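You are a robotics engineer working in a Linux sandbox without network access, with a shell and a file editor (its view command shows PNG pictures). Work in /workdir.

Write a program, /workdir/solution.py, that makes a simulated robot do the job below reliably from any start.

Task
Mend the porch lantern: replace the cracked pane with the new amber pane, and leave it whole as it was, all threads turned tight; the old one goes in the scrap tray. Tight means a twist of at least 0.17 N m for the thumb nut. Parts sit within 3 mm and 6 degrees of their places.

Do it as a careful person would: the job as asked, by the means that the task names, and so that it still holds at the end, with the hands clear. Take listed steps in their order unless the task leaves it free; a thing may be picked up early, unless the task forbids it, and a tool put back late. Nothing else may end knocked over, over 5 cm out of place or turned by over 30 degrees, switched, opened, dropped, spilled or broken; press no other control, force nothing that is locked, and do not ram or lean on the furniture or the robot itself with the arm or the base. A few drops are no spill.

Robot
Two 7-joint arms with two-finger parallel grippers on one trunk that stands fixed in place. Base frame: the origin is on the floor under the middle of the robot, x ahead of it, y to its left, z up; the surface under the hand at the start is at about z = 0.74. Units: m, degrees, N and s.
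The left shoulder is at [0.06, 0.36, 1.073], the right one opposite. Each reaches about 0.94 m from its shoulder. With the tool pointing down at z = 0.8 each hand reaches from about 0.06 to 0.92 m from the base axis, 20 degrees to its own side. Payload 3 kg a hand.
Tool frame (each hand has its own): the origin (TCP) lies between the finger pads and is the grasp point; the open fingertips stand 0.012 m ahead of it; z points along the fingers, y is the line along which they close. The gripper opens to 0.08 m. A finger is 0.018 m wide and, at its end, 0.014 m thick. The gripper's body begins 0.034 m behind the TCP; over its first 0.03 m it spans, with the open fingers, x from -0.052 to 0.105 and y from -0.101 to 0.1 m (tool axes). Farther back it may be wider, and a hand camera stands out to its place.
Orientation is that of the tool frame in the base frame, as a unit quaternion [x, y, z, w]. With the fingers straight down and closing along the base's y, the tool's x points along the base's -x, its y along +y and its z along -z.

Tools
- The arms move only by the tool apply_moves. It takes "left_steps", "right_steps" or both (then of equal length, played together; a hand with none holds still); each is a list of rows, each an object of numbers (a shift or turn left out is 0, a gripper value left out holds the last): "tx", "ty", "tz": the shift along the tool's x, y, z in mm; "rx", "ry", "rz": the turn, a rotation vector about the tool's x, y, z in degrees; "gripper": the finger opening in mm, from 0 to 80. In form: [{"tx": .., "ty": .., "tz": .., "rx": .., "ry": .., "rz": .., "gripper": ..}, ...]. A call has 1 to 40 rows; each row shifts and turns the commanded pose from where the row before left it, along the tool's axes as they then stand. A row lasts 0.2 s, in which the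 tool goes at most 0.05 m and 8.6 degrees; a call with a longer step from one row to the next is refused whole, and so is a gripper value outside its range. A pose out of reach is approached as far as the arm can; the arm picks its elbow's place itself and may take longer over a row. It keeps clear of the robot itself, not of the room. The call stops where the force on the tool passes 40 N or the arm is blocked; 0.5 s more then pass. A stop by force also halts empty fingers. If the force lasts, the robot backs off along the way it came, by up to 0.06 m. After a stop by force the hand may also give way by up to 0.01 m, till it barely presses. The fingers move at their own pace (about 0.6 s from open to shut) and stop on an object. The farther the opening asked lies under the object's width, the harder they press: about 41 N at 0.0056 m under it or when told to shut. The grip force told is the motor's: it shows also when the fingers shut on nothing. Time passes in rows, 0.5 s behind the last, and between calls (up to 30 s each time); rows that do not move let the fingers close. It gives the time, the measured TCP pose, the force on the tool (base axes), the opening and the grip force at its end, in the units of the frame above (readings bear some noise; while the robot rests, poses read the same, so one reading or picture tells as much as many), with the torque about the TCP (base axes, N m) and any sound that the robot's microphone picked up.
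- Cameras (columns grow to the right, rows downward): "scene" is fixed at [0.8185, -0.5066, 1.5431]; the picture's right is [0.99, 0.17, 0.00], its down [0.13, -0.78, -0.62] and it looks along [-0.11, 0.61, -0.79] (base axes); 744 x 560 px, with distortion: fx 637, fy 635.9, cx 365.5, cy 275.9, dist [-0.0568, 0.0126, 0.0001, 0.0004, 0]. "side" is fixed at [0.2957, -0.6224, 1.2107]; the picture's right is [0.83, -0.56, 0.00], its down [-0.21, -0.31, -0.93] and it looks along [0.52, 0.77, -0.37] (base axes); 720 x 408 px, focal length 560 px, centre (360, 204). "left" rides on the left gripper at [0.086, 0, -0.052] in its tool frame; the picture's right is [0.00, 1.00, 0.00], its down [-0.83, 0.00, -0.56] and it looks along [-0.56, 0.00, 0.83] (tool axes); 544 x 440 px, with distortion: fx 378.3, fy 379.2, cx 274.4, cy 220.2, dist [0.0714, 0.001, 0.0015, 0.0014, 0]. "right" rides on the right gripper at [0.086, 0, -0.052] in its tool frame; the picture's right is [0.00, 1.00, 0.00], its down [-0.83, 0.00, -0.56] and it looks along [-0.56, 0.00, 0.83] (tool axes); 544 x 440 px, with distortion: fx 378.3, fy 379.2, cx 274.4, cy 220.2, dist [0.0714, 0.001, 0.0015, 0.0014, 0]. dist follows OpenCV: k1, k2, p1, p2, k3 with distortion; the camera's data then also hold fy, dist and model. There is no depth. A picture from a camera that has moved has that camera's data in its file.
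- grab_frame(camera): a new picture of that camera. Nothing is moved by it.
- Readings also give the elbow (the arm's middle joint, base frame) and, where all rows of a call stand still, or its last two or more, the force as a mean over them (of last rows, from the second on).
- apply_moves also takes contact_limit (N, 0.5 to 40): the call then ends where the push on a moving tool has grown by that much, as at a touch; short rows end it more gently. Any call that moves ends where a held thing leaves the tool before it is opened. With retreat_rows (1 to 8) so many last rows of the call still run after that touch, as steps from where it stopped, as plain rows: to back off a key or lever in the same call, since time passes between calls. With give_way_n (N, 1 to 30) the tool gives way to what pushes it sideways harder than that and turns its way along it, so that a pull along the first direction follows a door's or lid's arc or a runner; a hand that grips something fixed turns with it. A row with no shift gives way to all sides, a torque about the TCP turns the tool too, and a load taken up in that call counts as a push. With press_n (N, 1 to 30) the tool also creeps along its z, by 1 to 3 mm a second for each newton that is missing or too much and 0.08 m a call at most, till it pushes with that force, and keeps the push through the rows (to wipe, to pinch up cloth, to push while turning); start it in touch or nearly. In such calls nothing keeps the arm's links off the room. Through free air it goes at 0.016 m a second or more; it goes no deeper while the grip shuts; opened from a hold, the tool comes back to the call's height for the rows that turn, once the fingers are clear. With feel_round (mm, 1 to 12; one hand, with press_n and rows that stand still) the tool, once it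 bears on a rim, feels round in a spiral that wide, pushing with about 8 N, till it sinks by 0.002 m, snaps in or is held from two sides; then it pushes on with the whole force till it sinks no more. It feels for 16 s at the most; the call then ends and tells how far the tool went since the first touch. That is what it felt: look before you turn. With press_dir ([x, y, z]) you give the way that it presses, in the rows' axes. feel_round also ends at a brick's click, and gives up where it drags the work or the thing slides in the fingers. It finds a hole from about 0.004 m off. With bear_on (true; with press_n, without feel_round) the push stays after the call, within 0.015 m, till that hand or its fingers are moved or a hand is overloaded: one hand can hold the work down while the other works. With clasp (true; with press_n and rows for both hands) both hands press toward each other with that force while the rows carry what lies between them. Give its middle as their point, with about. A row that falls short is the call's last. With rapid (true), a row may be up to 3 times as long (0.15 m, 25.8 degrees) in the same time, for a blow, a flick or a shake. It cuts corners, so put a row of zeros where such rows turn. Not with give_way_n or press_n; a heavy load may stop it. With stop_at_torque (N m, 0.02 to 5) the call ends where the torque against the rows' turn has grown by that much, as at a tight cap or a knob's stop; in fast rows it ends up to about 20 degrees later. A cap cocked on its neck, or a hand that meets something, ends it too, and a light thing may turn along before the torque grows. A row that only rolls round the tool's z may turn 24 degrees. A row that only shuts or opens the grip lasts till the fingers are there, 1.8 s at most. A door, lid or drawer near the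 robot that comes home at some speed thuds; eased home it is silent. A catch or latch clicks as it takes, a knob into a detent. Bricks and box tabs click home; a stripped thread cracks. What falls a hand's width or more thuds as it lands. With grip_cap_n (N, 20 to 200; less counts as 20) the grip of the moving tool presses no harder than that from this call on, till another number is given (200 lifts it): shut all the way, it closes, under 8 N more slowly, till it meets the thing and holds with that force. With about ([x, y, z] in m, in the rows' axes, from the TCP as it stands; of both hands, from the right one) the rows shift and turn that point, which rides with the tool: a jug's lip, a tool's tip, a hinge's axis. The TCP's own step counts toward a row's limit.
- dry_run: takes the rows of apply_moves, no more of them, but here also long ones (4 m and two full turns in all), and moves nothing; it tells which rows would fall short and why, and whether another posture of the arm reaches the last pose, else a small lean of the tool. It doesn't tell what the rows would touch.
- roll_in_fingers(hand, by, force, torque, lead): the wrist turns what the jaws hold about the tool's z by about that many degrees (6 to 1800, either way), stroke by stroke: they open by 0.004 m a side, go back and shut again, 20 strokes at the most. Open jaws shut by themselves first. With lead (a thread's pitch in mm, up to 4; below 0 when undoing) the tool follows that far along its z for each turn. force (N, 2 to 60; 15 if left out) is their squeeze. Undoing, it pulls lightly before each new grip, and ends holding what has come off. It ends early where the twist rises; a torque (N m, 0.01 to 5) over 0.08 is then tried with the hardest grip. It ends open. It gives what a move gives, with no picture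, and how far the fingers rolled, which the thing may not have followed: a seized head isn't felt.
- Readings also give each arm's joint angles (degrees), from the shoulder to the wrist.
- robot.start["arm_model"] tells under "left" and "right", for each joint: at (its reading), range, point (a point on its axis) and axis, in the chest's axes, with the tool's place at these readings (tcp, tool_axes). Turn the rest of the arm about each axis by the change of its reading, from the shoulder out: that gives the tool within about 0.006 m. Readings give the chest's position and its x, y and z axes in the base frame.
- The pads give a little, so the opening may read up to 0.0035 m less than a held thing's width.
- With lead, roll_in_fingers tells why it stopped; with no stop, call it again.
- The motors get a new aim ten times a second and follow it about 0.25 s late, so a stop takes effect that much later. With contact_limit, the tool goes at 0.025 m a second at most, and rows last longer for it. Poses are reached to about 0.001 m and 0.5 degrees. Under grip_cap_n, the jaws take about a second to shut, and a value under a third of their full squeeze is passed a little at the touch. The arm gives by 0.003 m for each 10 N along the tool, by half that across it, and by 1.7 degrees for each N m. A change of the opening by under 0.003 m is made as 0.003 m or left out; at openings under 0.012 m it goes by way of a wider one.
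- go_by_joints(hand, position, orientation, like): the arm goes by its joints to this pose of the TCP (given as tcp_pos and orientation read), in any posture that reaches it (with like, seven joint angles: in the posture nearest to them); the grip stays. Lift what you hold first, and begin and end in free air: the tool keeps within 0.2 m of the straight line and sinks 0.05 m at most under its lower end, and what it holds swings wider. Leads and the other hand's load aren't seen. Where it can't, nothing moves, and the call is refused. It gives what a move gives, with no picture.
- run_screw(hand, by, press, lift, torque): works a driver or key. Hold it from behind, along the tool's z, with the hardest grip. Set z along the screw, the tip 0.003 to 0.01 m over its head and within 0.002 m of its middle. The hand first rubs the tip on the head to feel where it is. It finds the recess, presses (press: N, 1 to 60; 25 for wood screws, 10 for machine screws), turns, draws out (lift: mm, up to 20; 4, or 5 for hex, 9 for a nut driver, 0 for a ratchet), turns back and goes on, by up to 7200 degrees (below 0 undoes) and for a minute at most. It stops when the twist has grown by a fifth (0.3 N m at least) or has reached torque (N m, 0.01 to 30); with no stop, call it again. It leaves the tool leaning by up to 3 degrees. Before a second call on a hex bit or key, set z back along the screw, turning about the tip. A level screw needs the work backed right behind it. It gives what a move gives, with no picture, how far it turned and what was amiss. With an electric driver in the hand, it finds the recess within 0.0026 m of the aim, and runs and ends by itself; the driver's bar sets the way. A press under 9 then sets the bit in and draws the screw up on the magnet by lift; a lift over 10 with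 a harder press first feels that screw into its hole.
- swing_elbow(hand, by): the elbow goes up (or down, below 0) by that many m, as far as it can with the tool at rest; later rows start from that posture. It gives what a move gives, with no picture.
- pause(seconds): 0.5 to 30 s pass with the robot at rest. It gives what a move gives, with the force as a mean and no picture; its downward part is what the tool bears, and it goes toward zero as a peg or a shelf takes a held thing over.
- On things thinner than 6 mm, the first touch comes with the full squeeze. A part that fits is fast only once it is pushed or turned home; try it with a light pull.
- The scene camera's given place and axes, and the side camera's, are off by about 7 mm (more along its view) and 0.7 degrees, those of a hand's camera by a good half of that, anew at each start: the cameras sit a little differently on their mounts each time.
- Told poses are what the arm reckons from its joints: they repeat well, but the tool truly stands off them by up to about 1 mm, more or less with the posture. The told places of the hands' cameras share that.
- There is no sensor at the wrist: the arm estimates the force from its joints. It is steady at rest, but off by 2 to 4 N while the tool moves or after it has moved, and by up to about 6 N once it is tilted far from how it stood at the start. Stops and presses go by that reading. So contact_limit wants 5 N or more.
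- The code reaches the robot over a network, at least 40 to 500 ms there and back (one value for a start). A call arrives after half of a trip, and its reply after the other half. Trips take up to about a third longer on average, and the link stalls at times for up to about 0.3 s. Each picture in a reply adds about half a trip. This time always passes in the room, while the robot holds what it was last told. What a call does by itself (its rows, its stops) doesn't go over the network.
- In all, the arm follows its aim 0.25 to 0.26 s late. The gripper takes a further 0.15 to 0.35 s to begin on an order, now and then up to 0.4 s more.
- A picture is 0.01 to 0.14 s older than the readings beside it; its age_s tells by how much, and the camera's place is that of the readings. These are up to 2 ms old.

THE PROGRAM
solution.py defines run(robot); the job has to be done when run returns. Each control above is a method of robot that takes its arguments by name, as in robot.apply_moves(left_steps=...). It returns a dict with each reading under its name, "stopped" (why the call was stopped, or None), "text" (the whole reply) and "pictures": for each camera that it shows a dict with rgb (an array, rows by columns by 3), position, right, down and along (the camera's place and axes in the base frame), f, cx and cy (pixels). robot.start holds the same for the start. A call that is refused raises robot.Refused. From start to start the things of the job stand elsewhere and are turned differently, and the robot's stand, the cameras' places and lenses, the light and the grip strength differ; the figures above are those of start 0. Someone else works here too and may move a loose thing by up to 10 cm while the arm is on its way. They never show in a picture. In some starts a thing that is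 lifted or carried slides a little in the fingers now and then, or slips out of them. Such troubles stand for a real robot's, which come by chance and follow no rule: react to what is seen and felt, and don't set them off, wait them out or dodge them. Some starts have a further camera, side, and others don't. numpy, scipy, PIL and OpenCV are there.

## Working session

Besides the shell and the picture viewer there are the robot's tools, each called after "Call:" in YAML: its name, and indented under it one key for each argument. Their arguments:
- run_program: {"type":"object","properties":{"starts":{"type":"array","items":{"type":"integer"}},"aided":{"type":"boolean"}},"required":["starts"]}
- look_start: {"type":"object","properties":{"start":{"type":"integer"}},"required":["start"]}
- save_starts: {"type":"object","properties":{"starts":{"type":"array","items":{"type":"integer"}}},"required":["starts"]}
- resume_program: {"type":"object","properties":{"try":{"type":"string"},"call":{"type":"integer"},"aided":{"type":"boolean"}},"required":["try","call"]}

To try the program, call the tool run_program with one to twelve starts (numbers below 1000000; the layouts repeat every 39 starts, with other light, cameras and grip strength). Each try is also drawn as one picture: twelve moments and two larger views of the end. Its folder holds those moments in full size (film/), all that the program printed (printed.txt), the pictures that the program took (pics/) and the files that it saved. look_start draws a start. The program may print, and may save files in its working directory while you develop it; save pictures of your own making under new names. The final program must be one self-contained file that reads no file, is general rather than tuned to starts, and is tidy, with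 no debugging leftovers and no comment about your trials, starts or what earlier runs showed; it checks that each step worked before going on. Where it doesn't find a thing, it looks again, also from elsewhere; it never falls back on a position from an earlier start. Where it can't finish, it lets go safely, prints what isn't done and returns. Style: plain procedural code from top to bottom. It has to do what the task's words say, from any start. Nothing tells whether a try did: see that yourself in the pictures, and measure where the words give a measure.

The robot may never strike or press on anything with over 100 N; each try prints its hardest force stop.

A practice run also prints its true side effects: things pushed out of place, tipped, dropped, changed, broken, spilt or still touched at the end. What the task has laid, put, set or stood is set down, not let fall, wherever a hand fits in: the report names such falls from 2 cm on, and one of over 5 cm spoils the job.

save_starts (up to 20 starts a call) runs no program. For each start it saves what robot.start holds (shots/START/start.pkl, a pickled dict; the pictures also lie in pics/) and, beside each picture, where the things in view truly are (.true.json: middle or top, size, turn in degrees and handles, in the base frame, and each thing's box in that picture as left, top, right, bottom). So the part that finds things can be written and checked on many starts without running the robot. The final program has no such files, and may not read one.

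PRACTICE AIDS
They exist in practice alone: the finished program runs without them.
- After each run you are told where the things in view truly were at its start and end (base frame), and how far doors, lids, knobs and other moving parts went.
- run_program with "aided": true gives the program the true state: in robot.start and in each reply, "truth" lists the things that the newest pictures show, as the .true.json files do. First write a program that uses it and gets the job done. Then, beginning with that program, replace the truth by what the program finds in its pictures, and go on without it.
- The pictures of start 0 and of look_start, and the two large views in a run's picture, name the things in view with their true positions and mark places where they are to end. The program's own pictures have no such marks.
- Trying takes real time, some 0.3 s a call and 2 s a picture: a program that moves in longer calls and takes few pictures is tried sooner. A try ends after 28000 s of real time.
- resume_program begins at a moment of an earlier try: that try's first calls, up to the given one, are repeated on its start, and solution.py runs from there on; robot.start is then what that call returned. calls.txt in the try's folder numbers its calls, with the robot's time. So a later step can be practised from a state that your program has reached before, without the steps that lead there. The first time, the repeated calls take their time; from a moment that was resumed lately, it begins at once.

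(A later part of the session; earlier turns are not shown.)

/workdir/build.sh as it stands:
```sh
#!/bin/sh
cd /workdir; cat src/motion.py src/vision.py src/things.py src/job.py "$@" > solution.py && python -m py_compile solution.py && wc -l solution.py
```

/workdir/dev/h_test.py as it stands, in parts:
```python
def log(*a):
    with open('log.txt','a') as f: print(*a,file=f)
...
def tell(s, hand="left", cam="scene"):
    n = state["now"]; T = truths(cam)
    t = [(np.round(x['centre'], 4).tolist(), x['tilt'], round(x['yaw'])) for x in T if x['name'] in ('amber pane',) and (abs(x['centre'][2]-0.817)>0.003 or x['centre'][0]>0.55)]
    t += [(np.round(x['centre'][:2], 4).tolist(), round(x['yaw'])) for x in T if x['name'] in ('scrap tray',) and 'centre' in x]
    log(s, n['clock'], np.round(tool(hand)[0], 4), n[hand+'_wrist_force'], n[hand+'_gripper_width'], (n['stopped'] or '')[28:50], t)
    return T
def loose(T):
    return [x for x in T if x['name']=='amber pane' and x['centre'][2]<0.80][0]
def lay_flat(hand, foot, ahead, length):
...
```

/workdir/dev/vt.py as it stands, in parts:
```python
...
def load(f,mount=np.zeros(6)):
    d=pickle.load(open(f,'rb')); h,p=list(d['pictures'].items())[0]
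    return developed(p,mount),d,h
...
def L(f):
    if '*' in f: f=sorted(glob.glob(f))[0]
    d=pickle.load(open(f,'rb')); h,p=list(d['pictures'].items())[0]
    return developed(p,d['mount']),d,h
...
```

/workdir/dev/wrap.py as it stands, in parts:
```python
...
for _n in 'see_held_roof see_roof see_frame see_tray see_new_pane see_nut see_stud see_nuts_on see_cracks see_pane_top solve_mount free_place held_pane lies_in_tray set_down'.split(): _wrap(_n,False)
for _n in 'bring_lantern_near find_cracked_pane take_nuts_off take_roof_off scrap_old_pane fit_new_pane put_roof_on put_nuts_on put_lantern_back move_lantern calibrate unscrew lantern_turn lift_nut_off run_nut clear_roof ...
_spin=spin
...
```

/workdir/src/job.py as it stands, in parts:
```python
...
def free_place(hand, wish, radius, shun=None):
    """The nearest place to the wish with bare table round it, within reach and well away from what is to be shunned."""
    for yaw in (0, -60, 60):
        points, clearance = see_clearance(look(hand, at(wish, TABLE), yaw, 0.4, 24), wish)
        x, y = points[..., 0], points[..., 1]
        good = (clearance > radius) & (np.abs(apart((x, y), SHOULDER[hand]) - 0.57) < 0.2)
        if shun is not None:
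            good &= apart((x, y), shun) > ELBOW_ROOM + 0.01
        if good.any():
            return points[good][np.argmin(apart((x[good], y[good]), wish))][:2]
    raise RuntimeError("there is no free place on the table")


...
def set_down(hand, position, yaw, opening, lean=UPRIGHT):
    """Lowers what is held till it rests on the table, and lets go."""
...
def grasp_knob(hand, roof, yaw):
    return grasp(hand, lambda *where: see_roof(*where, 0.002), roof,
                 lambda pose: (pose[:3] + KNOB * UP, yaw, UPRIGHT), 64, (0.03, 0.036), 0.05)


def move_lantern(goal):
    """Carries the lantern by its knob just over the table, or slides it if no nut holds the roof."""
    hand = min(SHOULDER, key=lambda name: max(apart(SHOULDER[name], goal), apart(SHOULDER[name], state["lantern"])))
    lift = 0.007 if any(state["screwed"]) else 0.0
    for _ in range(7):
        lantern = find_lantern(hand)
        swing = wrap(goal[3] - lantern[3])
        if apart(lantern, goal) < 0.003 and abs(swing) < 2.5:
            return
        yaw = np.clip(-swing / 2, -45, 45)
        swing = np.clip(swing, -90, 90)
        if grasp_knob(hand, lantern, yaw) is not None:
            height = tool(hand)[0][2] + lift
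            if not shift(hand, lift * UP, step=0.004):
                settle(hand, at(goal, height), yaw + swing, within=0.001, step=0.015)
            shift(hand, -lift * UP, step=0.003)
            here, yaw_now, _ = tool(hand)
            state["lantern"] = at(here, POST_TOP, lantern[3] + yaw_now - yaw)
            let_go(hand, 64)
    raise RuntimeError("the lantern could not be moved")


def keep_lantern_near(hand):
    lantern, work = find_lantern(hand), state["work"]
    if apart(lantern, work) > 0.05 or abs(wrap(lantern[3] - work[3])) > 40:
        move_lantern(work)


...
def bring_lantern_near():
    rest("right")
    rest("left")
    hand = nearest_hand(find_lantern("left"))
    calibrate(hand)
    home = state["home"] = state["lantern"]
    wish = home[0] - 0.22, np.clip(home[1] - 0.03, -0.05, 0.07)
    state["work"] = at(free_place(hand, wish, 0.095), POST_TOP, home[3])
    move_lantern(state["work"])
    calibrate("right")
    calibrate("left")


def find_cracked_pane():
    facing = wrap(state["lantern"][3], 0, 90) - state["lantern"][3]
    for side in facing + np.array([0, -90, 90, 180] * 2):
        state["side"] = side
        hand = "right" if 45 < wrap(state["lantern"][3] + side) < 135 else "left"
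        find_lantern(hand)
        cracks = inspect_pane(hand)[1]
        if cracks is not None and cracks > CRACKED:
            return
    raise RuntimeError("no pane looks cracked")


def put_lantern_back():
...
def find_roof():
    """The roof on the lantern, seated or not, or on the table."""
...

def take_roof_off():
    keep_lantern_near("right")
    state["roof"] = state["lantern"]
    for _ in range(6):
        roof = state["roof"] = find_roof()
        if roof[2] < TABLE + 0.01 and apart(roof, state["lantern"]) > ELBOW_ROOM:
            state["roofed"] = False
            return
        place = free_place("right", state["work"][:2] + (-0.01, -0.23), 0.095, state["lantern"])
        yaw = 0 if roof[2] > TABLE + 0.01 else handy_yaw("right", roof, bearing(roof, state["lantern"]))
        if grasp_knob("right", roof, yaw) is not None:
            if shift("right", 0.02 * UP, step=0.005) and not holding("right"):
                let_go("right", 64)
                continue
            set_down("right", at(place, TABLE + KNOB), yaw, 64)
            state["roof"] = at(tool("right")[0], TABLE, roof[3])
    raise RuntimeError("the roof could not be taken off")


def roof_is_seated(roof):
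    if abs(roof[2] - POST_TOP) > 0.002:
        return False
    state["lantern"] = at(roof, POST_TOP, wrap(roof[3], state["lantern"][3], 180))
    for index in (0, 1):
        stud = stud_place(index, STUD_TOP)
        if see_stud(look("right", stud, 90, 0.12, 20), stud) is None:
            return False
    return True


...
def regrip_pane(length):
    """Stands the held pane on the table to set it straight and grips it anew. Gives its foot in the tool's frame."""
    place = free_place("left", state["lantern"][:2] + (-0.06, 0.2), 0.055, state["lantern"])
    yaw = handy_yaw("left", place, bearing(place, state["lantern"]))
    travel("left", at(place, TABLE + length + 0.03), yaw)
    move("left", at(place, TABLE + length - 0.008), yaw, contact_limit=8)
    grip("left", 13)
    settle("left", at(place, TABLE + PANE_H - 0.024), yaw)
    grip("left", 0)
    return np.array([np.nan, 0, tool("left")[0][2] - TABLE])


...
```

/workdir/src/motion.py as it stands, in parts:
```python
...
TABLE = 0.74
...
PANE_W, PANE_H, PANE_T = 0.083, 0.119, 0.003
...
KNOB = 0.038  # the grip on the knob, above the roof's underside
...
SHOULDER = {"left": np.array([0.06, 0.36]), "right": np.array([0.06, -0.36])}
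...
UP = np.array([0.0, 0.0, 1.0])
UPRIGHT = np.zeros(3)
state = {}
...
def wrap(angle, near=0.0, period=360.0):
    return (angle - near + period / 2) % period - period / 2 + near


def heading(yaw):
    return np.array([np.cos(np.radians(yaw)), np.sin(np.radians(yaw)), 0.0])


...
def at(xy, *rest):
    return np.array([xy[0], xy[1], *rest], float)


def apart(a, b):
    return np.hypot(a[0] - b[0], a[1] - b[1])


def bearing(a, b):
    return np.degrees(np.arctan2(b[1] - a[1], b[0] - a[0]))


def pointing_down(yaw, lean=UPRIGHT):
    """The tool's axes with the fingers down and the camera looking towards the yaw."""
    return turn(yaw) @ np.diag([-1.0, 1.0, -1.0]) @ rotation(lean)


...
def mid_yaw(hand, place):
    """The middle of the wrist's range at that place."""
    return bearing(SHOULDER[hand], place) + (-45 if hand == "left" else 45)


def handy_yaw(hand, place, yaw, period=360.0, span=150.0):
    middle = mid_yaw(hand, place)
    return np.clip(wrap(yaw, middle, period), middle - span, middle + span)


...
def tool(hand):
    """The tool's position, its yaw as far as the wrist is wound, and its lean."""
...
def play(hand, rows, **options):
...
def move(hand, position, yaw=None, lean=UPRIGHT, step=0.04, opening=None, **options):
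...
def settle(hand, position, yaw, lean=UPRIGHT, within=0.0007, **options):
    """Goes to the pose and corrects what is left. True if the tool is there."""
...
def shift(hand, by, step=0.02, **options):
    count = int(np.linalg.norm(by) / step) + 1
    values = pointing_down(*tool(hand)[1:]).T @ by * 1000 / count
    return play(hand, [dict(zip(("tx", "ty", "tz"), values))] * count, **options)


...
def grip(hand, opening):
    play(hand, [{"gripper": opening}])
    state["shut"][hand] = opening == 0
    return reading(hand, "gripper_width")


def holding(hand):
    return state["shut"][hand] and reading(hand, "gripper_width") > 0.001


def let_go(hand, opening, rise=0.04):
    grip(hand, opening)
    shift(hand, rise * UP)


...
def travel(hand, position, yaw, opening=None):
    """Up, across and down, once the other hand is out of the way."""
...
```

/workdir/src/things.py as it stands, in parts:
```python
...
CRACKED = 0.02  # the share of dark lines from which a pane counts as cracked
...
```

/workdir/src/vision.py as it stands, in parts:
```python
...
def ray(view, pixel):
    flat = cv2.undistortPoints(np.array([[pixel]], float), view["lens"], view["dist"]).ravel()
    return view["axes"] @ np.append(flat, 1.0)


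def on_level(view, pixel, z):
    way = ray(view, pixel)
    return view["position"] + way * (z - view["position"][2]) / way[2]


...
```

View /workdir/v/a.png

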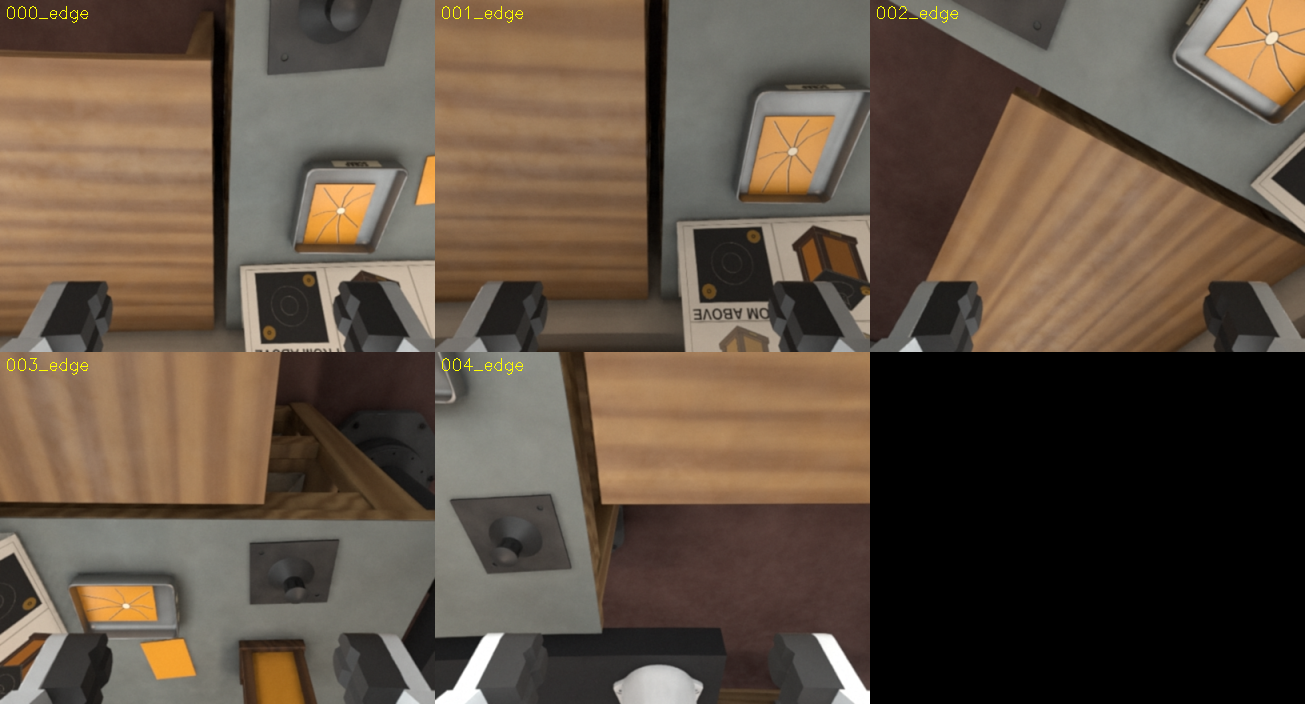

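```bash
cd /workdir && cat > /tmp/t.py <<'EOF'
exec(open('dev/vt.py').read())
obs={0:(212,58),2:(146,93),3:(265,151),4:(168,151)}
A=np.zeros((3,3));b=np.zeros(3)
for k,p in obs.items():
    v,d,h=L('runs/024_start17/%03d_edge.pkl'%k); w=ray(v,np.array(p)/0.8); w/=np.linalg.norm(w); M=np.eye(3)-np.outer(w,w); A+=M; b+=M@v['position']
np.set_printoptions(precision=3)
print(np.linalg.solve(A,b))
v,d,h=L('runs/024_start17/004_edge.pkl')
print('table corner',on_level(v,np.array((166,280))/0.8,0.74),'bench',on_level(v,np.array((230,277))/0.8,0.74),on_level(v,np.array((288,277))/0.8,0.74))
print(d['right_joint angles'])
EOF
python3 /tmp/t.py
```

```text
[ 0.5   -0.279  0.734]
table corner [ 0.229 -0.251  0.74 ] bench [ 0.236 -0.37   0.74 ] [ 0.237 -0.477  0.74 ]
[9.5, 3.6, -8.6, 117.4, 0.4, 59.3, -179.3]
```

```bash
cd /workdir && sed -i "s/for x in T if x\['name'\] in ('scrap tray',) and 'centre' in x\]/for x in T if x['name'] in ('lantern frame',) and 'centre' in x]/" dev/h_test.py && cat >> dev/h_test.py <<'EOF'
def glide(hand, poses, **options):
    here, yaw, lean = tool(hand); axes = pointing_down(yaw, lean); rows = []
    for position, yaw, lean in poses:
        goal = pointing_down(yaw, lean)
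        rows.append(dict(zip(("tx", "ty", "tz", "rx", "ry", "rz"), [*axes.T @ (position - here) * 1000, *Rotation.from_matrix(axes.T @ goal).as_rotvec(degrees=True)])))
        here, axes = position, goal
    return play(hand, rows, **options)
EOF
cat > dev/t_flip.py <<'EOF'


def run(robot):
    state.clear()
    r = robot.pause(seconds=0.5)
    state.update(robot=robot, now=r, mounts={}, shut={"left": True, "right": False}, working="left")
    move("left", np.array([0.72, 0.2, 0.903]), 0, step=0.02); tell('out')
    lay_flat("left", np.array([0.66, 0.05, TABLE]), heading(-80), 0.095)
    T = tell('laid'); p = loose(T); c = np.array(p['centre'])
    log([x for x in T if x['name']=='lantern frame'])
    L = np.array([0.459, 0.067, TABLE]); out = heading(3)
    grip("left", 40)
    yaw = wrap(p['yaw'], 0, 180)
    settle("left", at(c, TABLE + 0.03), yaw)
    move("left", at(c, TABLE + 0.008), yaw, contact_limit=6); tell('pressed')
    z = tool("left")[0][2]
    move("left", at(L + 0.17 * out, z - 0.002), -87, step=0.008); tell('dragged')
    move("left", at(L + 0.145 * out, z - 0.002), -87, step=0.008); tell('dragged')
    shift("left", 0.02 * UP); T = tell('up')
    p = loose(T); c = np.array(p['centre'])
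    W = 0.036
    grip("left", W * 1000)
    yaw = -87
    def pose(reach, rise, theta):
        lean = np.array([theta, 0, 0])
        return L + reach * out + rise * UP - pointing_down(yaw, lean) @ (0, W / 2, 0.012), yaw, lean
    first = (c - L) @ out + PANE_H / 2 + 0.008
    settle("left", *pose(first, 0.01, 5))
    settle("left", *pose(first, 0.0012, 5), within=0.0004); tell('hover')
    B = 0.06
    move("left", *pose(B + PANE_H - 0.002, 0.0012, 5), step=0.003); T = tell('push')
    path = []
    for phi, theta, push in [(0,5,.004),(0,5,.006),(1,5,.008),(2,5,.010),(3,6,.012),(4.5,7,.014),(6,8.5,.016),(8,10,.018),(10,12,.020),(12,14,.021),(14,16,.022),(17,18,.023),(20,20,.024),(23,22,.025)]:
        path.append(pose(B - push + PANE_H * np.cos(np.radians(phi)), 0.0012 + PANE_H * np.sin(np.radians(phi)), theta))
    glide("left", path); tell('lifted')
    for phi, depth in [(28, 0.002), (35, 0.004), (45, 0.008), (55, 0.015), (65, 0.036)]:
        r = PANE_H - depth
        move("left", *pose(B - 0.025 + r * np.cos(np.radians(phi)), r * np.sin(np.radians(phi)), 25), step=0.004); tell('arc %d' % phi)
EOF
cat src/motion.py dev/h_test.py dev/t_flip.py > solution.py
```

```text
(no output)
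```

Call:
resume_program:
  try: "019_start17"
  call: 299
  aided: true

```text
start 17: the program ran to its end; ended at 648 s after 63 calls; force stops 0; side effects: lantern frame was pushed out of place; lantern pane2 is still touched; picture: runs/025_start17/film.png
truly, at the start (base frame, m): amber pane middle [0.793, 0.333, 0.807], turned -4.0 degrees; amber pane middle [0.678, 0.099, 0.817], turned 0.0 degrees; amber pane middle [0.724, 0.145, 0.817], turned 90.0 degrees; amber pane middle [0.678, 0.191, 0.817], turned -180.0 degrees; lantern roof middle [0.678, 0.145, 0.905], turned -90.0 degrees; thumb nut middle [0.632, 0.191, 0.889], turned -90.0 degrees; thumb nut middle [0.724, 0.099, 0.889], turned -90.0 degrees; cracked pane middle [0.632, 0.145, 0.817], turned -90.0 degrees; scrap tray top [0.708, -0.09, 0.744], turned -90.0 degrees; pine blank middle [0.698, 0.433, 0.749], turned 0.0 degrees; aluminum fence middle [0.698, 0.517, 0.766], turned 0.0 degrees; stop peg middle [0.658, 0.568, 0.767], turned -90.0 degrees; peg holder middle [0.698, 0.54, 0.75], turned -90.0 degrees; lantern frame middle [0.678, 0.145, 0.815], turned -90.0 degrees; pane stand middle [0.793, 0.336, 0.755], turned -4.0 degrees; stop peg middle [0.738, 0.568, 0.767], turned -90.0 degrees
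truly, at the end (base frame, m): amber pane middle [0.582, 0.087, 0.741], turned -18.0 degrees; amber pane middle [0.439, 0.021, 0.817], turned 3.0 degrees; amber pane middle [0.481, 0.069, 0.817], turned 93.0 degrees; amber pane middle [0.434, 0.113, 0.817], turned -177.0 degrees; lantern roof middle [0.448, -0.156, 0.767], turned -86.0 degrees; thumb nut middle [0.449, 0.31, 0.747], turned -11.0 degrees; thumb nut middle [0.49, 0.373, 0.747], turned -11.0 degrees; cracked pane middle [0.726, -0.092, 0.745], turned -90.0 degrees; scrap tray top [0.708, -0.09, 0.744], turned -90.0 degrees; lantern frame middle [0.436, 0.067, 0.815], turned -87.0 degrees; scrap tray middle [0.708, -0.09, 0.752], turned -90.0 degrees; bit organizer leaflet middle [0.447, 0.035, 0.533], turned -90.0 degrees; pane stand middle [0.793, 0.336, 0.755], turned -4.0 degrees; lantern leaflet middle [0.925, -0.017, 0.873], turned -86.0 degrees; pine blank middle [0.698, 0.433, 0.749], turned 0.0 degrees
```

```bash
cd /workdir && cat runs/025_start17/log.txt | cut -c1-400
```

```text
out 582.5 [0.7197 0.2    0.9035] [4.0, 0.6, -2.5] 0.0027  [([0.719, 0.2, 0.867], 0, 0), ([0.459, 0.067], -87)]
laid 603.6 [0.644  0.1386 0.8475] [1.1, 2.5, -2.1] 0.0707  [([0.656, 0.07, 0.741], 90, 11), ([0.459, 0.067], -87)]
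[{'name': 'lantern frame', 'centre': [0.459, 0.067, 0.815], 'size': [0.12, 0.12, 0.151], 'yaw': -87.0, 'tilt': 0, 'foot_top_z': [0.74, 0.891]}]
pressed 614.7 [0.6561 0.0701 0.7553] [1.4, 2.0, 0.9] 0.0407 : the force on the too [([0.656, 0.07, 0.741], 90, 11), ([0.459, 0.067], -87)]
dragged 618.3 [0.6291 0.0751 0.7552] [3.2, 1.6, 3.2] 0.0407  [([0.636, 0.085, 0.741], 90, -20), ([0.459, 0.067], -87)]
dragged 620.0 [0.6043 0.075  0.755 ] [6.0, 0.8, 4.5] 0.0407  [([0.612, 0.085, 0.741], 90, -20), ([0.454, 0.068], -87)]
up 621.2 [0.6037 0.0753 0.7714] [1.7, 2.0, -1.0] 0.0407  [([0.611, 0.085, 0.741], 90, -20), ([0.452, 0.068], -87)]
hover 631.2 [0.6618 0.0774 0.755 ] [-1.5, 3.7, 4.5] 0.0361  [([0.611, 0.085, 0.741], 90, -20), ([0.452, 0.068], -87)]
push 635.0 [0.6213 0.0759 0.7547] [6.5, 1.8, 4.3] 0.0372  [([0.595, 0.086, 0.741], 90, -19), ([0.452, 0.068], -87)]
lifted 638.7 [0.5902 0.0726 0.8035] [1.5, 1.1, -1.8] 0.0365  [([0.582, 0.087, 0.741], 90, -18), ([0.452, 0.068], -87)]
arc 28 640.1 [0.5855 0.074  0.8138] [-0.1, 1.0, -2.2] 0.0365  [([0.582, 0.087, 0.741], 90, -18), ([0.452, 0.068], -87)]
arc 35 641.7 [0.5767 0.073  0.8243] [0.3, 2.4, -2.6] 0.0365  [([0.582, 0.087, 0.741], 90, -18), ([0.452, 0.068], -87)]
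arc 45 643.8 [0.5613 0.0724 0.8366] [1.3, 0.4, -2.3] 0.0365  [([0.582, 0.087, 0.741], 90, -18), ([0.452, 0.068], -87)]
arc 55 645.8 [0.5427 0.0712 0.8437] [1.5, 0.9, -2.6] 0.0365  [([0.582, 0.087, 0.741], 90, -18), ([0.452, 0.068], -87)]
arc 65 648.0 [0.5175 0.0703 0.8342] [3.5, 0.8, 0.4] 0.0365  [([0.582, 0.087, 0.741], 90, -18), ([0.436, 0.067], -87)]
```

```bash
cd /workdir && python3 - <<'EOF'
s=open('dev/t_flip.py').read()
s=s.replace('lay_flat("left", np.array([0.66, 0.05, TABLE]), heading(-80), 0.095)','lay_flat("left", np.array([0.77, 0.08, TABLE]), heading(3), 0.095)')
s=s.replace('grip("left", 40)\n    yaw = wrap(p[\'yaw\'], 0, 180)','grip("left", 70)\n    yaw = wrap(p[\'yaw\'], -90, 180)')
s=s.replace('L + 0.145 * out','L + 0.16 * out')
s=s.replace("[(28, 0.002), (35, 0.004), (45, 0.008), (55, 0.015), (65, 0.036)]","[(28, 0.002), (35, 0.004), (45, 0.008), (55, 0.015), (65, 0.015)]")
open('dev/t_flip.py','w').write(s)
EOF
cat src/motion.py dev/h_test.py dev/t_flip.py > solution.py
```

```text
(no output)
```

Call:
resume_program:
  try: "019_start17"
  call: 299
  aided: true

```text
start 17: the program ran to its end; ended at 638 s after 50 calls; force stops 0; side effects: lantern frame was pushed out of place; lantern pane2 is still touched; picture: runs/026_start17/film.png
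truly, at the start (base frame, m): amber pane middle [0.793, 0.333, 0.807], turned -4.0 degrees; amber pane middle [0.678, 0.099, 0.817], turned 0.0 degrees; amber pane middle [0.724, 0.145, 0.817], turned 90.0 degrees; amber pane middle [0.678, 0.191, 0.817], turned -180.0 degrees; lantern roof middle [0.678, 0.145, 0.905], turned -90.0 degrees; thumb nut middle [0.632, 0.191, 0.889], turned -90.0 degrees; thumb nut middle [0.724, 0.099, 0.889], turned -90.0 degrees; cracked pane middle [0.632, 0.145, 0.817], turned -90.0 degrees; scrap tray top [0.708, -0.09, 0.744], turned -90.0 degrees; pine blank middle [0.698, 0.433, 0.749], turned 0.0 degrees; aluminum fence middle [0.698, 0.517, 0.766], turned 0.0 degrees; stop peg middle [0.658, 0.568, 0.767], turned -90.0 degrees; peg holder middle [0.698, 0.54, 0.75], turned -90.0 degrees; lantern frame middle [0.678, 0.145, 0.815], turned -90.0 degrees; pane stand middle [0.793, 0.336, 0.755], turned -4.0 degrees; stop peg middle [0.738, 0.568, 0.767], turned -90.0 degrees
truly, at the end (base frame, m): amber pane middle [0.567, 0.071, 0.741], turned -87.0 degrees; amber pane middle [0.448, 0.021, 0.817], turned 3.0 degrees; amber pane middle [0.491, 0.069, 0.817], turned 93.0 degrees; amber pane middle [0.444, 0.113, 0.817], turned -177.0 degrees; lantern roof middle [0.448, -0.156, 0.767], turned -86.0 degrees; thumb nut middle [0.449, 0.31, 0.747], turned -11.0 degrees; thumb nut middle [0.49, 0.373, 0.747], turned -11.0 degrees; cracked pane middle [0.726, -0.092, 0.745], turned -90.0 degrees; scrap tray top [0.708, -0.09, 0.744], turned -90.0 degrees; lantern frame middle [0.446, 0.067, 0.815], turned -87.0 degrees; scrap tray middle [0.708, -0.09, 0.752], turned -90.0 degrees; bit organizer leaflet middle [0.447,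 0.035, 0.533], turned -90.0 degrees; pane stand middle [0.793, 0.336, 0.755], turned -4.0 degrees; lantern leaflet middle [0.925, -0.017, 0.873], turned -86.0 degrees; pine blank middle [0.698, 0.433, 0.749], turned 0.0 degrees
```

```bash
cd /workdir && cat runs/026_start17/log.txt | cut -c1-400
```

```text
out 582.5 [0.7197 0.2    0.9035] [4.0, 0.6, -2.5] 0.0027  [([0.719, 0.2, 0.867], 0, 0), ([0.459, 0.067], -87)]
laid 605.5 [0.6784 0.0749 0.8474] [2.3, 0.3, -0.6] 0.0707  [([0.747, 0.081, 0.741], 90, -87), ([0.459, 0.067], -87)]
[{'name': 'lantern frame', 'centre': [0.459, 0.067, 0.815], 'size': [0.12, 0.12, 0.151], 'yaw': -87.0, 'tilt': 0, 'foot_top_z': [0.74, 0.891]}]
pressed 609.4 [0.7472 0.081  0.7553] [2.0, 1.5, -0.5] 0.0707 : the force on the too [([0.747, 0.081, 0.741], 90, -87), ([0.459, 0.067], -87)]
dragged 613.2 [0.6295 0.0771 0.7553] [3.3, 1.4, 3.6] 0.0703  [([0.632, 0.077, 0.741], 90, -87), ([0.459, 0.067], -87)]
dragged 614.5 [0.6198 0.0747 0.7551] [4.0, 1.2, 7.0] 0.0703  [([0.621, 0.075, 0.741], 90, -87), ([0.459, 0.067], -87)]
up 615.7 [0.6176 0.0753 0.7708] [2.0, 0.7, -0.4] 0.0707  [([0.62, 0.075, 0.741], 90, -87), ([0.459, 0.067], -87)]
hover 620.9 [0.6705 0.0781 0.755 ] [4.0, -1.4, 1.7] 0.0365  [([0.62, 0.075, 0.741], 90, -87), ([0.459, 0.067], -87)]
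push 625.3 [0.6194 0.0763 0.7547] [6.0, 1.7, 4.1] 0.0369  [([0.578, 0.073, 0.742], 90, -87), ([0.458, 0.067], -87)]
lifted 629.0 [0.59   0.0733 0.8045] [1.6, 1.7, -1.7] 0.0365  [([0.567, 0.071, 0.741], 90, -87), ([0.448, 0.067], -87)]
arc 28 630.4 [0.5865 0.0732 0.813 ] [2.6, 2.5, -0.8] 0.0365  [([0.567, 0.071, 0.741], 90, -87), ([0.448, 0.067], -87)]
arc 35 632.0 [0.5769 0.0739 0.8253] [0.7, 0.3, -3.4] 0.0365  [([0.567, 0.071, 0.741], 90, -87), ([0.448, 0.067], -87)]
arc 45 633.9 [0.5615 0.0724 0.8375] [1.9, 1.0, -2.4] 0.0365  [([0.567, 0.071, 0.741], 90, -87), ([0.448, 0.067], -87)]
arc 55 635.9 [0.5421 0.0713 0.8431] [2.2, 2.1, -2.3] 0.0365  [([0.567, 0.071, 0.741], 90, -87), ([0.448, 0.067], -87)]
arc 65 637.8 [0.5269 0.07   0.8535] [2.6, 0.8, -2.5] 0.0365  [([0.567, 0.071, 0.741], 90, -87), ([0.446, 0.067], -87)]
```

```bash
cd /workdir && cat > dev/t_flip.py <<'EOF'


def run(robot):
    state.clear()
    r = robot.pause(seconds=0.5)
    state.update(robot=robot, now=r, mounts={}, shut={"left": True, "right": False}, working="left")
    move("left", np.array([0.72, 0.2, 0.903]), 0, step=0.02)
    lay_flat("left", np.array([0.77, 0.08, TABLE]), heading(3), 0.095)
    grip("left", 0)
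    P = np.array([0.62, 0.2])
    travel("left", at(P, 0.80), 0)
    for lean in [(0,0,0),(5,0,0),(10,0,0),(20,0,0),(0,5,0),(0,10,0),(0,20,0),(0,-10,0),(0,-20,0),(0,-35,0)]:
        lean = np.array(lean, float)
        settle("left", at(P, TABLE + 0.022), 0, lean)
        f0 = state['now']['left_wrist_force'][2]
        move("left", at(P, TABLE + 0.008), 0, lean, contact_limit=6)
        out = []
        for k in range(3):
            shift("left", -0.002 * UP); out.append((round(tool("left")[0][2] * 1000 - 740, 1), state['now']['left_wrist_force'][2]))
        log(lean, f0, out, np.round(tool("left")[2], 1))
        shift("left", 0.012 * UP)
    # friction: fingertips on table, then on pane
    for P in (np.array([0.64, 0.2]), np.array([0.745, 0.08])):
        settle("left", at(P, TABLE + 0.035), 0)
        move("left", at(P, TABLE + 0.008), 0, contact_limit=6)
        shift("left", -0.007 * UP); log(state['now']['left_wrist_force'])
        for k in range(3):
            shift("left", np.array([-0.008, 0, 0]), step=0.002); log(' drag', np.round(tool("left")[0], 4), state['now']['left_wrist_force'])
        shift("left", 0.04 * UP); log(state['now']['left_wrist_force'])
    tell('end')
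EOF
cat src/motion.py dev/h_test.py dev/t_flip.py > solution.py
```

```text
(no output)
```

Call:
resume_program:
  try: "019_start17"
  call: 299

```text
start 17: the program ran to its end; ended at 713 s after 115 calls; force stops 2, the hardest at 40 N; side effects: lantern frame was pushed out of place; picture: runs/027_start17/film.png
truly, at the start (base frame, m): amber pane middle [0.793, 0.333, 0.807], turned -4.0 degrees; amber pane middle [0.678, 0.099, 0.817], turned 0.0 degrees; amber pane middle [0.724, 0.145, 0.817], turned 90.0 degrees; amber pane middle [0.678, 0.191, 0.817], turned -180.0 degrees; lantern roof middle [0.678, 0.145, 0.905], turned -90.0 degrees; thumb nut middle [0.632, 0.191, 0.889], turned -90.0 degrees; thumb nut middle [0.724, 0.099, 0.889], turned -90.0 degrees; cracked pane middle [0.632, 0.145, 0.817], turned -90.0 degrees; scrap tray top [0.708, -0.09, 0.744], turned -90.0 degrees; pine blank middle [0.698, 0.433, 0.749], turned 0.0 degrees; aluminum fence middle [0.698, 0.517, 0.766], turned 0.0 degrees; stop peg middle [0.658, 0.568, 0.767], turned -90.0 degrees; peg holder middle [0.698, 0.54, 0.75], turned -90.0 degrees; lantern frame middle [0.678, 0.145, 0.815], turned -90.0 degrees; pane stand middle [0.793, 0.336, 0.755], turned -4.0 degrees; stop peg middle [0.738, 0.568, 0.767], turned -90.0 degrees
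truly, at the end (base frame, m): amber pane middle [0.737, 0.172, 0.741], turned -85.0 degrees; amber pane middle [0.461, 0.022, 0.817], turned 3.0 degrees; amber pane middle [0.505, 0.07, 0.817], turned 93.0 degrees; amber pane middle [0.456, 0.113, 0.817], turned -177.0 degrees; lantern roof middle [0.448, -0.156, 0.767], turned -86.0 degrees; thumb nut middle [0.449, 0.31, 0.747], turned -11.0 degrees; thumb nut middle [0.49, 0.373, 0.747], turned -11.0 degrees; cracked pane middle [0.726, -0.092, 0.745], turned -90.0 degrees; scrap tray top [0.708, -0.09, 0.744], turned -90.0 degrees; scrap tray middle [0.708, -0.09, 0.752], turned -90.0 degrees; lantern leaflet middle [0.925, -0.017, 0.873], turned -86.0 degrees; lantern frame middle [0.459, 0.067, 0.815], turned -87.0 degrees; pane stand middle [0.793, 0.336, 0.755], turned -4.0 degrees; pine blank middle [0.698, 0.433, 0.749], turned 0.0 degrees; bit organizer leaflet middle [0.447, 0.035, 0.533], turned -90.0 degrees; aluminum fence middle [0.698, 0.517, 0.766], turned 0.0 degrees
```

```bash
cd /workdir && cat runs/027_start17/log.txt | sed 's/np.float64//g' | cut -c1-400
```

```text
[0. 0. 0.] 0.5 [((12.3), 3.9), ((12.2), 8.8), ((12.2), 12.9)] [-0.1  0.1 -0. ]
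[5. 0. 0.] -2.0 [((13.2), 4.3), ((13.2), 8.3), ((13.1), 12.9)] [ 4.8 -0.2 -0. ]
[10.  0.  0.] -2.2 [((14.3), 3.7), ((14.2), 8.7), ((14.2), 13.4)] [ 9.8 -0.2 -0. ]
[20.  0.  0.] -1.5 [((16.1), 4.8), ((16.0), 9.6), ((16.0), 14.5)] [19.7 -0.3 -0. ]
[0. 5. 0.] -0.1 [((13.1), 4.3), ((13.1), 9.0), ((13.0), 13.8)] [-0.1  5.  -0. ]
[ 0. 10.  0.] -1.5 [((13.5), 4.0), ((13.5), 8.5), ((13.5), 13.5)] [ 0.1 10.   0. ]
[ 0. 20.  0.] -0.7 [((14.4), 5.1), ((14.4), 10.0), ((14.4), 15.1)] [-0.1 20.  -0. ]
[  0. -10.   0.] -0.9 [((13.7), 3.3), ((13.7), 7.8), ((13.7), 11.8)] [ -0.  -10.2   0. ]
[  0. -20.   0.] 0.8 [((14.6), 5.3), ((14.6), 9.6), ((14.6), 14.0)] [ -0.2 -20.2   0. ]
[  0. -35.   0.] -0.8 [((15.0), 3.6), ((15.0), 8.2), ((15.0), 12.4)] [  0.1 -35.3  -0. ]
[-4.5, 3.0, 15.7]
 drag [0.637  0.1996 0.7524] [7.6, 2.7, 10.1]
 drag [0.6277 0.2003 0.7522] [6.9, 2.7, 10.7]
 drag [0.6207 0.2002 0.7522] [10.3, 1.1, 10.7]
[1.2, 0.5, -2.3]
[-2.3, 3.0, 11.0]
 drag [0.7417 0.0803 0.7522] [11.8, -0.4, 7.7]
 drag [0.7342 0.0803 0.7523] [10.0, -0.2, 8.0]
 drag [0.7256 0.0802 0.7524] [10.5, 0.9, 8.5]
[1.4, 1.7, -0.9]
end 713.0 [0.7214 0.0807 0.7846] [1.4, 1.7, -0.9] 0.0  []
```

```bash
cd /workdir && cat > dev/t_flip.py <<'EOF'


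def run(robot):
    state.clear()
    r = robot.pause(seconds=0.5)
    state.update(robot=robot, now=r, mounts={}, shut={"left": True, "right": False}, working="left")
    move("left", np.array([0.72, 0.2, 0.903]), 0, step=0.02); tell('out')
    lay_flat("left", np.array([0.77, 0.08, TABLE]), heading(3), 0.095)
    T = tell('laid'); p = loose(T); c = np.array(p['centre'])
    L = np.array([0.459, 0.067, TABLE]); out = heading(3)
    grip("left", 70)
    yaw = wrap(p['yaw'], -90, 180)
    settle("left", at(c, TABLE + 0.03), yaw)
    move("left", at(c, TABLE + 0.008), yaw, contact_limit=6); tell('pressed')
    z = tool("left")[0][2]
    move("left", at(L + 0.165 * out, z - 0.002), -87, step=0.008); tell('dragged')
    shift("left", 0.02 * UP)
    for variant in ('inner', 'side'):
        T = tell(variant); p = loose(T); c = np.array(p['centre'])
        L = at([x for x in T if x['name']=='lantern frame'][0]['centre'], TABLE)
        W = 0.036
        grip("left", W * 1000)
        yaw = -87 if variant == 'inner' else -177
        def pose(reach, rise, theta):
            if variant == 'side':
                return L + reach * out + rise * UP - pointing_down(yaw) @ (-0.009, 0, 0.012), yaw, UPRIGHT
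            lean = np.array([theta, 0, 0])
            return L + reach * out + rise * UP - pointing_down(yaw, lean) @ (0, W / 2, 0.012), yaw, lean
        low = 0.0015 if variant == 'inner' else 0.0005
        first = (c - L) @ out + PANE_H / 2 + 0.008
        settle("left", *pose(first, 0.01, 4))
        settle("left", *pose(first, low, 4), within=0.0004); tell('hover')
        B = 0.06
        move("left", *pose(B + PANE_H - 0.003, low, 4), step=0.003); T = tell('push')
        for k in range(1, 9):
            move("left", *pose(B + PANE_H - 0.003 - 0.0015 * k, low + 0.0015 * k, 4), step=0.003); T = tell('lift'); log('   ', loose(T)['foot_top_z'], np.round(tool('left')[2], 1))
        shift("left", 0.02 * out + 0.02 * UP)
EOF
cat src/motion.py dev/h_test.py dev/t_flip.py > solution.py
```

```text
(no output)
```

Call:
resume_program:
  try: "019_start17"
  call: 299
  aided: true

```text
start 17: the program ran to its end; ended at 654 s after 80 calls; force stops 0; side effects: lantern frame was pushed out of place; picture: runs/028_start17/film.png
truly, at the start (base frame, m): amber pane middle [0.793, 0.333, 0.807], turned -4.0 degrees; amber pane middle [0.678, 0.099, 0.817], turned 0.0 degrees; amber pane middle [0.724, 0.145, 0.817], turned 90.0 degrees; amber pane middle [0.678, 0.191, 0.817], turned -180.0 degrees; lantern roof middle [0.678, 0.145, 0.905], turned -90.0 degrees; thumb nut middle [0.632, 0.191, 0.889], turned -90.0 degrees; thumb nut middle [0.724, 0.099, 0.889], turned -90.0 degrees; cracked pane middle [0.632, 0.145, 0.817], turned -90.0 degrees; scrap tray top [0.708, -0.09, 0.744], turned -90.0 degrees; pine blank middle [0.698, 0.433, 0.749], turned 0.0 degrees; aluminum fence middle [0.698, 0.517, 0.766], turned 0.0 degrees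; stop peg middle [0.658, 0.568, 0.767], turned -90.0 degrees; peg holder middle [0.698, 0.54, 0.75], turned -90.0 degrees; lantern frame middle [0.678, 0.145, 0.815], turned -90.0 degrees; pane stand middle [0.793, 0.336, 0.755], turned -4.0 degrees; stop peg middle [0.738, 0.568, 0.767], turned -90.0 degrees
truly, at the end (base frame, m): amber pane middle [0.57, 0.07, 0.741], turned -87.0 degrees; amber pane middle [0.453, 0.021, 0.817], turned 3.0 degrees; amber pane middle [0.496, 0.07, 0.817], turned 93.0 degrees; amber pane middle [0.448, 0.113, 0.817], turned -177.0 degrees; lantern roof middle [0.448, -0.156, 0.767], turned -86.0 degrees; thumb nut middle [0.449, 0.31, 0.747], turned -11.0 degrees; thumb nut middle [0.49, 0.373, 0.747], turned -11.0 degrees; cracked pane middle [0.726, -0.092, 0.745], turned -90.0 degrees; scrap tray top [0.708, -0.09, 0.744], turned -90.0 degrees; scrap tray middle [0.708, -0.09, 0.752], turned -90.0 degrees; lantern frame middle [0.45, 0.067, 0.815], turned -87.0 degrees; lantern leaflet middle [0.925, -0.017, 0.873], turned -86.0 degrees; pane stand middle [0.793, 0.336, 0.755], turned -4.0 degrees; pine blank middle [0.698, 0.433, 0.749], turned 0.0 degrees; bit organizer leaflet middle [0.447, 0.035, 0.533], turned -90.0 degrees; aluminum fence middle [0.698, 0.517, 0.766], turned 0.0 degrees
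```

```bash
cd /workdir && cat runs/028_start17/log.txt | paste -sd' ' | sed 's/ \(lift\|hover\|push\|side\|inner\|laid\|dragged\)/\n\1/g' | cut -c1-200
```

```text
out 582.8 [0.7193 0.1998 0.9024] [2.6, 0.2, -1.5] 0.0027  [([0.719, 0.2, 0.867], 0, 0), ([0.459, 0.067], -87)]
laid 602.1 [0.6793 0.0759 0.847 ] [3.2, 1.0, -1.8] 0.0707  [([0.747, 0.08, 0.741], 90, -88), ([0.459, 0.067], -87)] pressed 606.9 [0.7468 0.0799 0.7552] [1.1, 0.3, -0.8] 0.0707 : the force on the too 
dragged 610.9 [0.6241 0.0752 0.7552] [3.7, 1.4, 1.7] 0.0703  [([0.634, 0.075, 0.741], 90, -87), ([0.459, 0.067], -87)]
inner 612.1 [0.6234 0.0754 0.7732] [2.4, 0.4, -1.0] 0.0707  [([0.634, 0.075, 0.741], 90, -87), ([0.459, 0.067], -87)]
hover 620.7 [0.6841 0.0786 0.7545] [3.1, 1.9, -0.4] 0.0365  [([0.634, 0.075, 0.741], 90, -87), ([0.459, 0.067], -87)]
push 626.3 [0.6171 0.075  0.7549] [5.3, 2.5, -2.2] 0.0369  [([0.575, 0.071, 0.742], 90, -87), ([0.456, 0.067], -87)]
lift 627.3 [0.6156 0.0752 0.7561] [2.0, 2.1, -0.6] 0.0365  [([0.574, 0.071, 0.741], 90, -87), ([0.455, 0.067], -87)]     [0.74, 0.743] [4.1 0.1 0. ]
lift 628.4 [0.6158 0.0756 0.7577] [0.7, -0.9, -1.0] 0.0365  [([0.574, 0.071, 0.741], 90, -87), ([0.455, 0.067], -87)]     [0.74, 0.743] [ 3.7 -0.4 -0. ]
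lift 629.6 [0.6122 0.0744 0.759 ] [2.0, 0.3, 0.5] 0.0365  [([0.574, 0.071, 0.741], 90, -87), ([0.455, 0.067], -87)]     [0.74, 0.743] [4.1 0.1 0. ]
lift 630.6 [0.612  0.0752 0.761 ] [1.7, -0.6, -2.0] 0.0365  [([0.574, 0.071, 0.741], 90, -87), ([0.455, 0.067], -87)]     [0.74, 0.743] [4.1 0.1 0. ]
lift 631.7 [0.6102 0.0749 0.7622] [1.0, -0.4, -3.0] 0.0365  [([0.574, 0.071, 0.741], 90, -87), ([0.455, 0.067], -87)]     [0.74, 0.743] [4.1 0.1 0. ]
lift 632.8 [0.6094 0.0751 0.7633] [2.2, -0.6, -2.2] 0.0365  [([0.574, 0.071, 0.741], 90, -87), ([0.455, 0.067], -87)]     [0.74, 0.743] [4.1 0.1 0. ]
lift 633.8 [0.6064 0.0744 0.766 ] [2.9, 0.9, -0.6] 0.0365  [([0.574, 0.071, 0.741], 90, -87), ([0.455, 0.067], -87)]     [0.74, 0.743] [ 3.7 -0.4 -0. ]
lift 634.8 [0.6061 0.0751 0.7668] [1.6, 1.3, -2.1] 0.0365  [([0.574, 0.071, 0.741], 90, -87), ([0.455, 0.067], -87)]     [0.74, 0.743] [4.1 0.1 0. ]
side 636.1 [0.6258 0.0763 0.7868] [1.6, 0.5, -2.7] 0.0365  [([0.574, 0.071, 0.741], 90, -87), ([0.455, 0.067], -87)]
hover 643.0 [0.6505 0.0772 0.7524] [0.7, 0.9, -0.5] 0.0365  [([0.574, 0.071, 0.741], 90, -87), ([0.455, 0.067], -87)]
push 644.6 [0.6397 0.0769 0.7522] [2.1, 1.3, -1.4] 0.0365  [([0.572, 0.071, 0.742], 90, -87), ([0.452, 0.068], -87)]
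lift 645.6 [0.638  0.0755 0.7532] [3.6, 1.4, -1.6] 0.0365  [([0.57, 0.07, 0.742], 90, -87), ([0.45, 0.067], -87)]     [0.74, 0.744] [ 0.1 -0.3 -0. ]
lift 646.7 [0.6368 0.0769 0.756 ] [2.2, 0.5, -2.7] 0.0365  [([0.57, 0.07, 0.741], 90, -87), ([0.45, 0.067], -87)]     [0.74, 0.743] [-0.1  0.5 -0. ]
lift 647.8 [0.6347 0.0769 0.7574] [2.2, 0.8, -0.7] 0.0365  [([0.57, 0.07, 0.741], 90, -87), ([0.45, 0.067], -87)]     [0.74, 0.743] [ 0.1 -0.2 -0. ]
lift 648.9 [0.634  0.0763 0.7585] [3.1, 0.8, -0.1] 0.0365  [([0.57, 0.07, 0.741], 90, -87), ([0.45, 0.067], -87)]     [0.74, 0.743] [ 0.1 -0.1 -0. ]
lift 649.9 [0.6317 0.0758 0.7596] [3.3, -0.2, -1.3] 0.0365  [([0.57, 0.07, 0.741], 90, -87), ([0.45, 0.067], -87)]     [0.74, 0.743] [-0.3  0.2 -0. ]
lift 650.9 [0.6315 0.0769 0.7619] [1.9, -0.3, -1.1] 0.0365  [([0.57, 0.07, 0.741], 90, -87), ([0.45, 0.067], -87)]     [0.74, 0.743] [ 0.1 -0.1 -0. ]
lift 652.1 [0.6295 0.0757 0.7631] [2.4, 0.9, -2.0] 0.0365  [([0.57, 0.07, 0.741], 90, -87), ([0.45, 0.067], -87)]     [0.74, 0.743] [ 0.  0. -0.]
lift 653.1 [0.6277 0.0758 0.7641] [2.7, 1.1, -1.2] 0.0365  [([0.57, 0.07, 0.741], 90, -87), ([0.45, 0.067], -87)]     [0.74, 0.743] [ 0.  0. -0.]
```

```bash
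cd /workdir && cp -r src src_v019 && python3 - <<'EOF'
s=open('src/job.py').read()
def rep(a,b):
    global s
    assert s.count(a)==1,(a,s.count(a)); s=s.replace(a,b)
rep('''(np.abs(apart((x, y), SHOULDER[hand]) - 0.57) < 0.2)''','''(np.abs(apart((x, y), SHOULDER[hand]) - 0.545) < 0.225)''')
rep('''    """Carries the lantern by its knob just over the table, or slides it if no nut holds the roof."""
''','''    """Turns the lantern by its knob and then carries it just over the table, or slides it if no nut holds the roof.

    The jaws close along the way, so that it cannot swing over in them if its foot drags.
    """
''')
rep('''        yaw = np.clip(-swing / 2, -45, 45)
        swing = np.clip(swing, -90, 90)
        if grasp_knob(hand, lantern, yaw) is not None:
            height = tool(hand)[0][2] + lift
            if not shift(hand, lift * UP, step=0.004):
                settle(hand, at(goal, height), yaw + swing, within=0.001, step=0.015)
''','''        place, yaw = lantern, mid_yaw(hand, lantern) - swing / 2
        if abs(swing) < 25:
            place, yaw = goal, wrap(bearing(lantern, goal) + 90, yaw, 180)
        if grasp_knob(hand, lantern, yaw) is not None:
            height = tool(hand)[0][2] + lift
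            if not shift(hand, lift * UP, step=0.004):
                settle(hand, at(place, height), yaw + swing, within=0.001, step=0.012)
''')
rep('''    wish = home[0] - 0.22, np.clip(home[1] - 0.03, -0.05, 0.07)''','''    wish = home[0] - 0.235, np.clip(home[1] - 0.02, -0.05, 0.1)''')
rep('''def find_cracked_pane():
''','''def find_cracked_pane():
    """Finds the cracked side and turns it to the middle of the table, where a pane that slips is safest."""
''')
rep('''        if cracks is not None and cracks > CRACKED:
            return
''','''        if cracks is not None and cracks > CRACKED:
            state["work"][3] = 180 - side
            move_lantern(state["work"])
            return
''')
a=s.index('def take_roof_off():'); b=s.index('def roof_is_seated')
s=s[:a]+'''def park_roof():
    place = state["roof place"]
    outward = handy_yaw("right", place, bearing(place, state["lantern"]))
    for _ in range(7):
        roof = state["roof"] = find_roof()
        if roof[2] < TABLE + 0.01 and apart(roof, place) < 0.02:
            return
        yaw = outward if roof[2] > TABLE + 0.01 else handy_yaw("right", roof, bearing(roof, state["lantern"]))
        if grasp_knob("right", roof, yaw) is not None:
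            if shift("right", 0.02 * UP, step=0.005) and not holding("right"):
                let_go("right", 64)
                continue
            set_down("right", at(place, TABLE + KNOB), outward, 64)
            state["roof"] = at(tool("right")[0], TABLE, roof[3] + tool("right")[1] - yaw)
    raise RuntimeError("the roof could not be set aside")


def take_roof_off():
    keep_lantern_near("right")
    state["roof"] = state["lantern"]
    state["roof place"] = free_place("right", state["work"][:2] + (-0.08, -0.185), 0.08, state["lantern"])
    park_roof()
    state["roofed"] = False


'''+s[b:]
rep('''    place = free_place("left", state["lantern"][:2] + (-0.06, 0.2), 0.055, state["lantern"])''','''    place = free_place("left", state["home"][:2], 0.055, state["lantern"])''')
open('src/job.py','w').write(s)
EOF
sed -i 's/take_new_pane withdraw/take_new_pane withdraw park_roof/' dev/wrap.py; ./build.sh dev/wrap.py; grep -n "" /dev/null; python3 - <<'EOF'
import pickle,glob,json
for s in range(39):
    fs=glob.glob(f'/workdir/shots/{s}/pics/*scene*.true.json') or glob.glob(f'/workdir/shots/{s}/**/*.true.json',recursive=True)
    if not fs: print(s,'-'); continue
    T=[]
    for f in glob.glob(f'/workdir/shots/{s}/**/*.true.json',recursive=True):
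        d=json.load(open(f)); T+= d if isinstance(d,list) else d.get('things',[])
    r=[t for t in T if t['name']=='lantern roof'][0]['centre'][:2]; st=[t for t in T if t['name']=='pane stand']
    print(s,r,(st[0]['centre'][:2],st[0]['yaw']) if st else '',end=' | ' if s%3<2 else '\n')
EOF
```

```text
1339 solution.py
0 [0.728, 0.045] ([0.75, 0.183], 36.0) | 1 [0.678, 0.045] ([0.635, 0.172], -22.0) | 2 [0.778, -0.055] ([0.672, 0.108], 5.0)
3 [0.678, 0.045] ([0.72, 0.178], 35.0) | 4 [0.728, 0.045] ([0.704, 0.17], 18.0) | 5 [0.678, 0.045] 
6 [0.778, 0.095] ([0.831, 0.265], 2.0) | 7 [0.678, 0.045]  | 8 [0.678, -0.005] ([0.653, 0.194], -16.0)
9 [0.678, 0.045] ([0.725, 0.182], 26.0) | 10 [0.778, 0.095]  | 11 [0.678, 0.045] ([0.802, 0.173], -28.0)
12 [0.728, -0.055] ([0.712, 0.108], -2.0) | 13 [0.728, 0.045] ([0.678, 0.181], -28.0) | 14 [0.678, 0.045] ([0.754, 0.199], 10.0)
15 [0.678, 0.045] ([0.678, 0.215], -2.0) | 16 [0.678, 0.045] ([0.593, 0.222], 4.0) | 17 [0.678, 0.145] ([0.793, 0.336], -4.0)
18 [0.678, 0.095]  | 19 [0.678, 0.145] ([0.696, 0.289], -14.0) | 20 [0.678, -0.005] ([0.594, 0.193], 7.0)
21 [0.728, 0.095] ([0.779, 0.277], 23.0) | 22 [0.678, 0.095] ([0.665, 0.274], -32.0) | 23 [0.678, -0.005] ([0.726, 0.195], -15.0)
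24 [0.678, -0.055] ([0.792, 0.118], 23.0) | 25 [0.678, 0.045] ([0.585, 0.178], 33.0) | 26 [0.678, -0.005] ([0.71, 0.174], 23.0)
27 [0.728, -0.055] ([0.711, 0.127], -14.0) | 28 [0.678, 0.095] ([0.607, 0.279], -26.0) | 29 [0.728, 0.095] ([0.689, 0.239], 6.0)
30 [0.728, 0.095] ([0.783, 0.247], 36.0) | 31 [0.728, 0.045] ([0.629, 0.173], -24.0) | 32 [0.678, 0.145] ([0.701, 0.288], -31.0)
33 [0.678, -0.005]  | 34 [0.678, 0.045]  | 35 [0.678, 0.045] 
36 [0.728, -0.005] ([0.731, 0.171], 5.0) | 37 [0.678, 0.045] ([0.727, 0.201], 19.0) | 38 [0.728, -0.005] 
```

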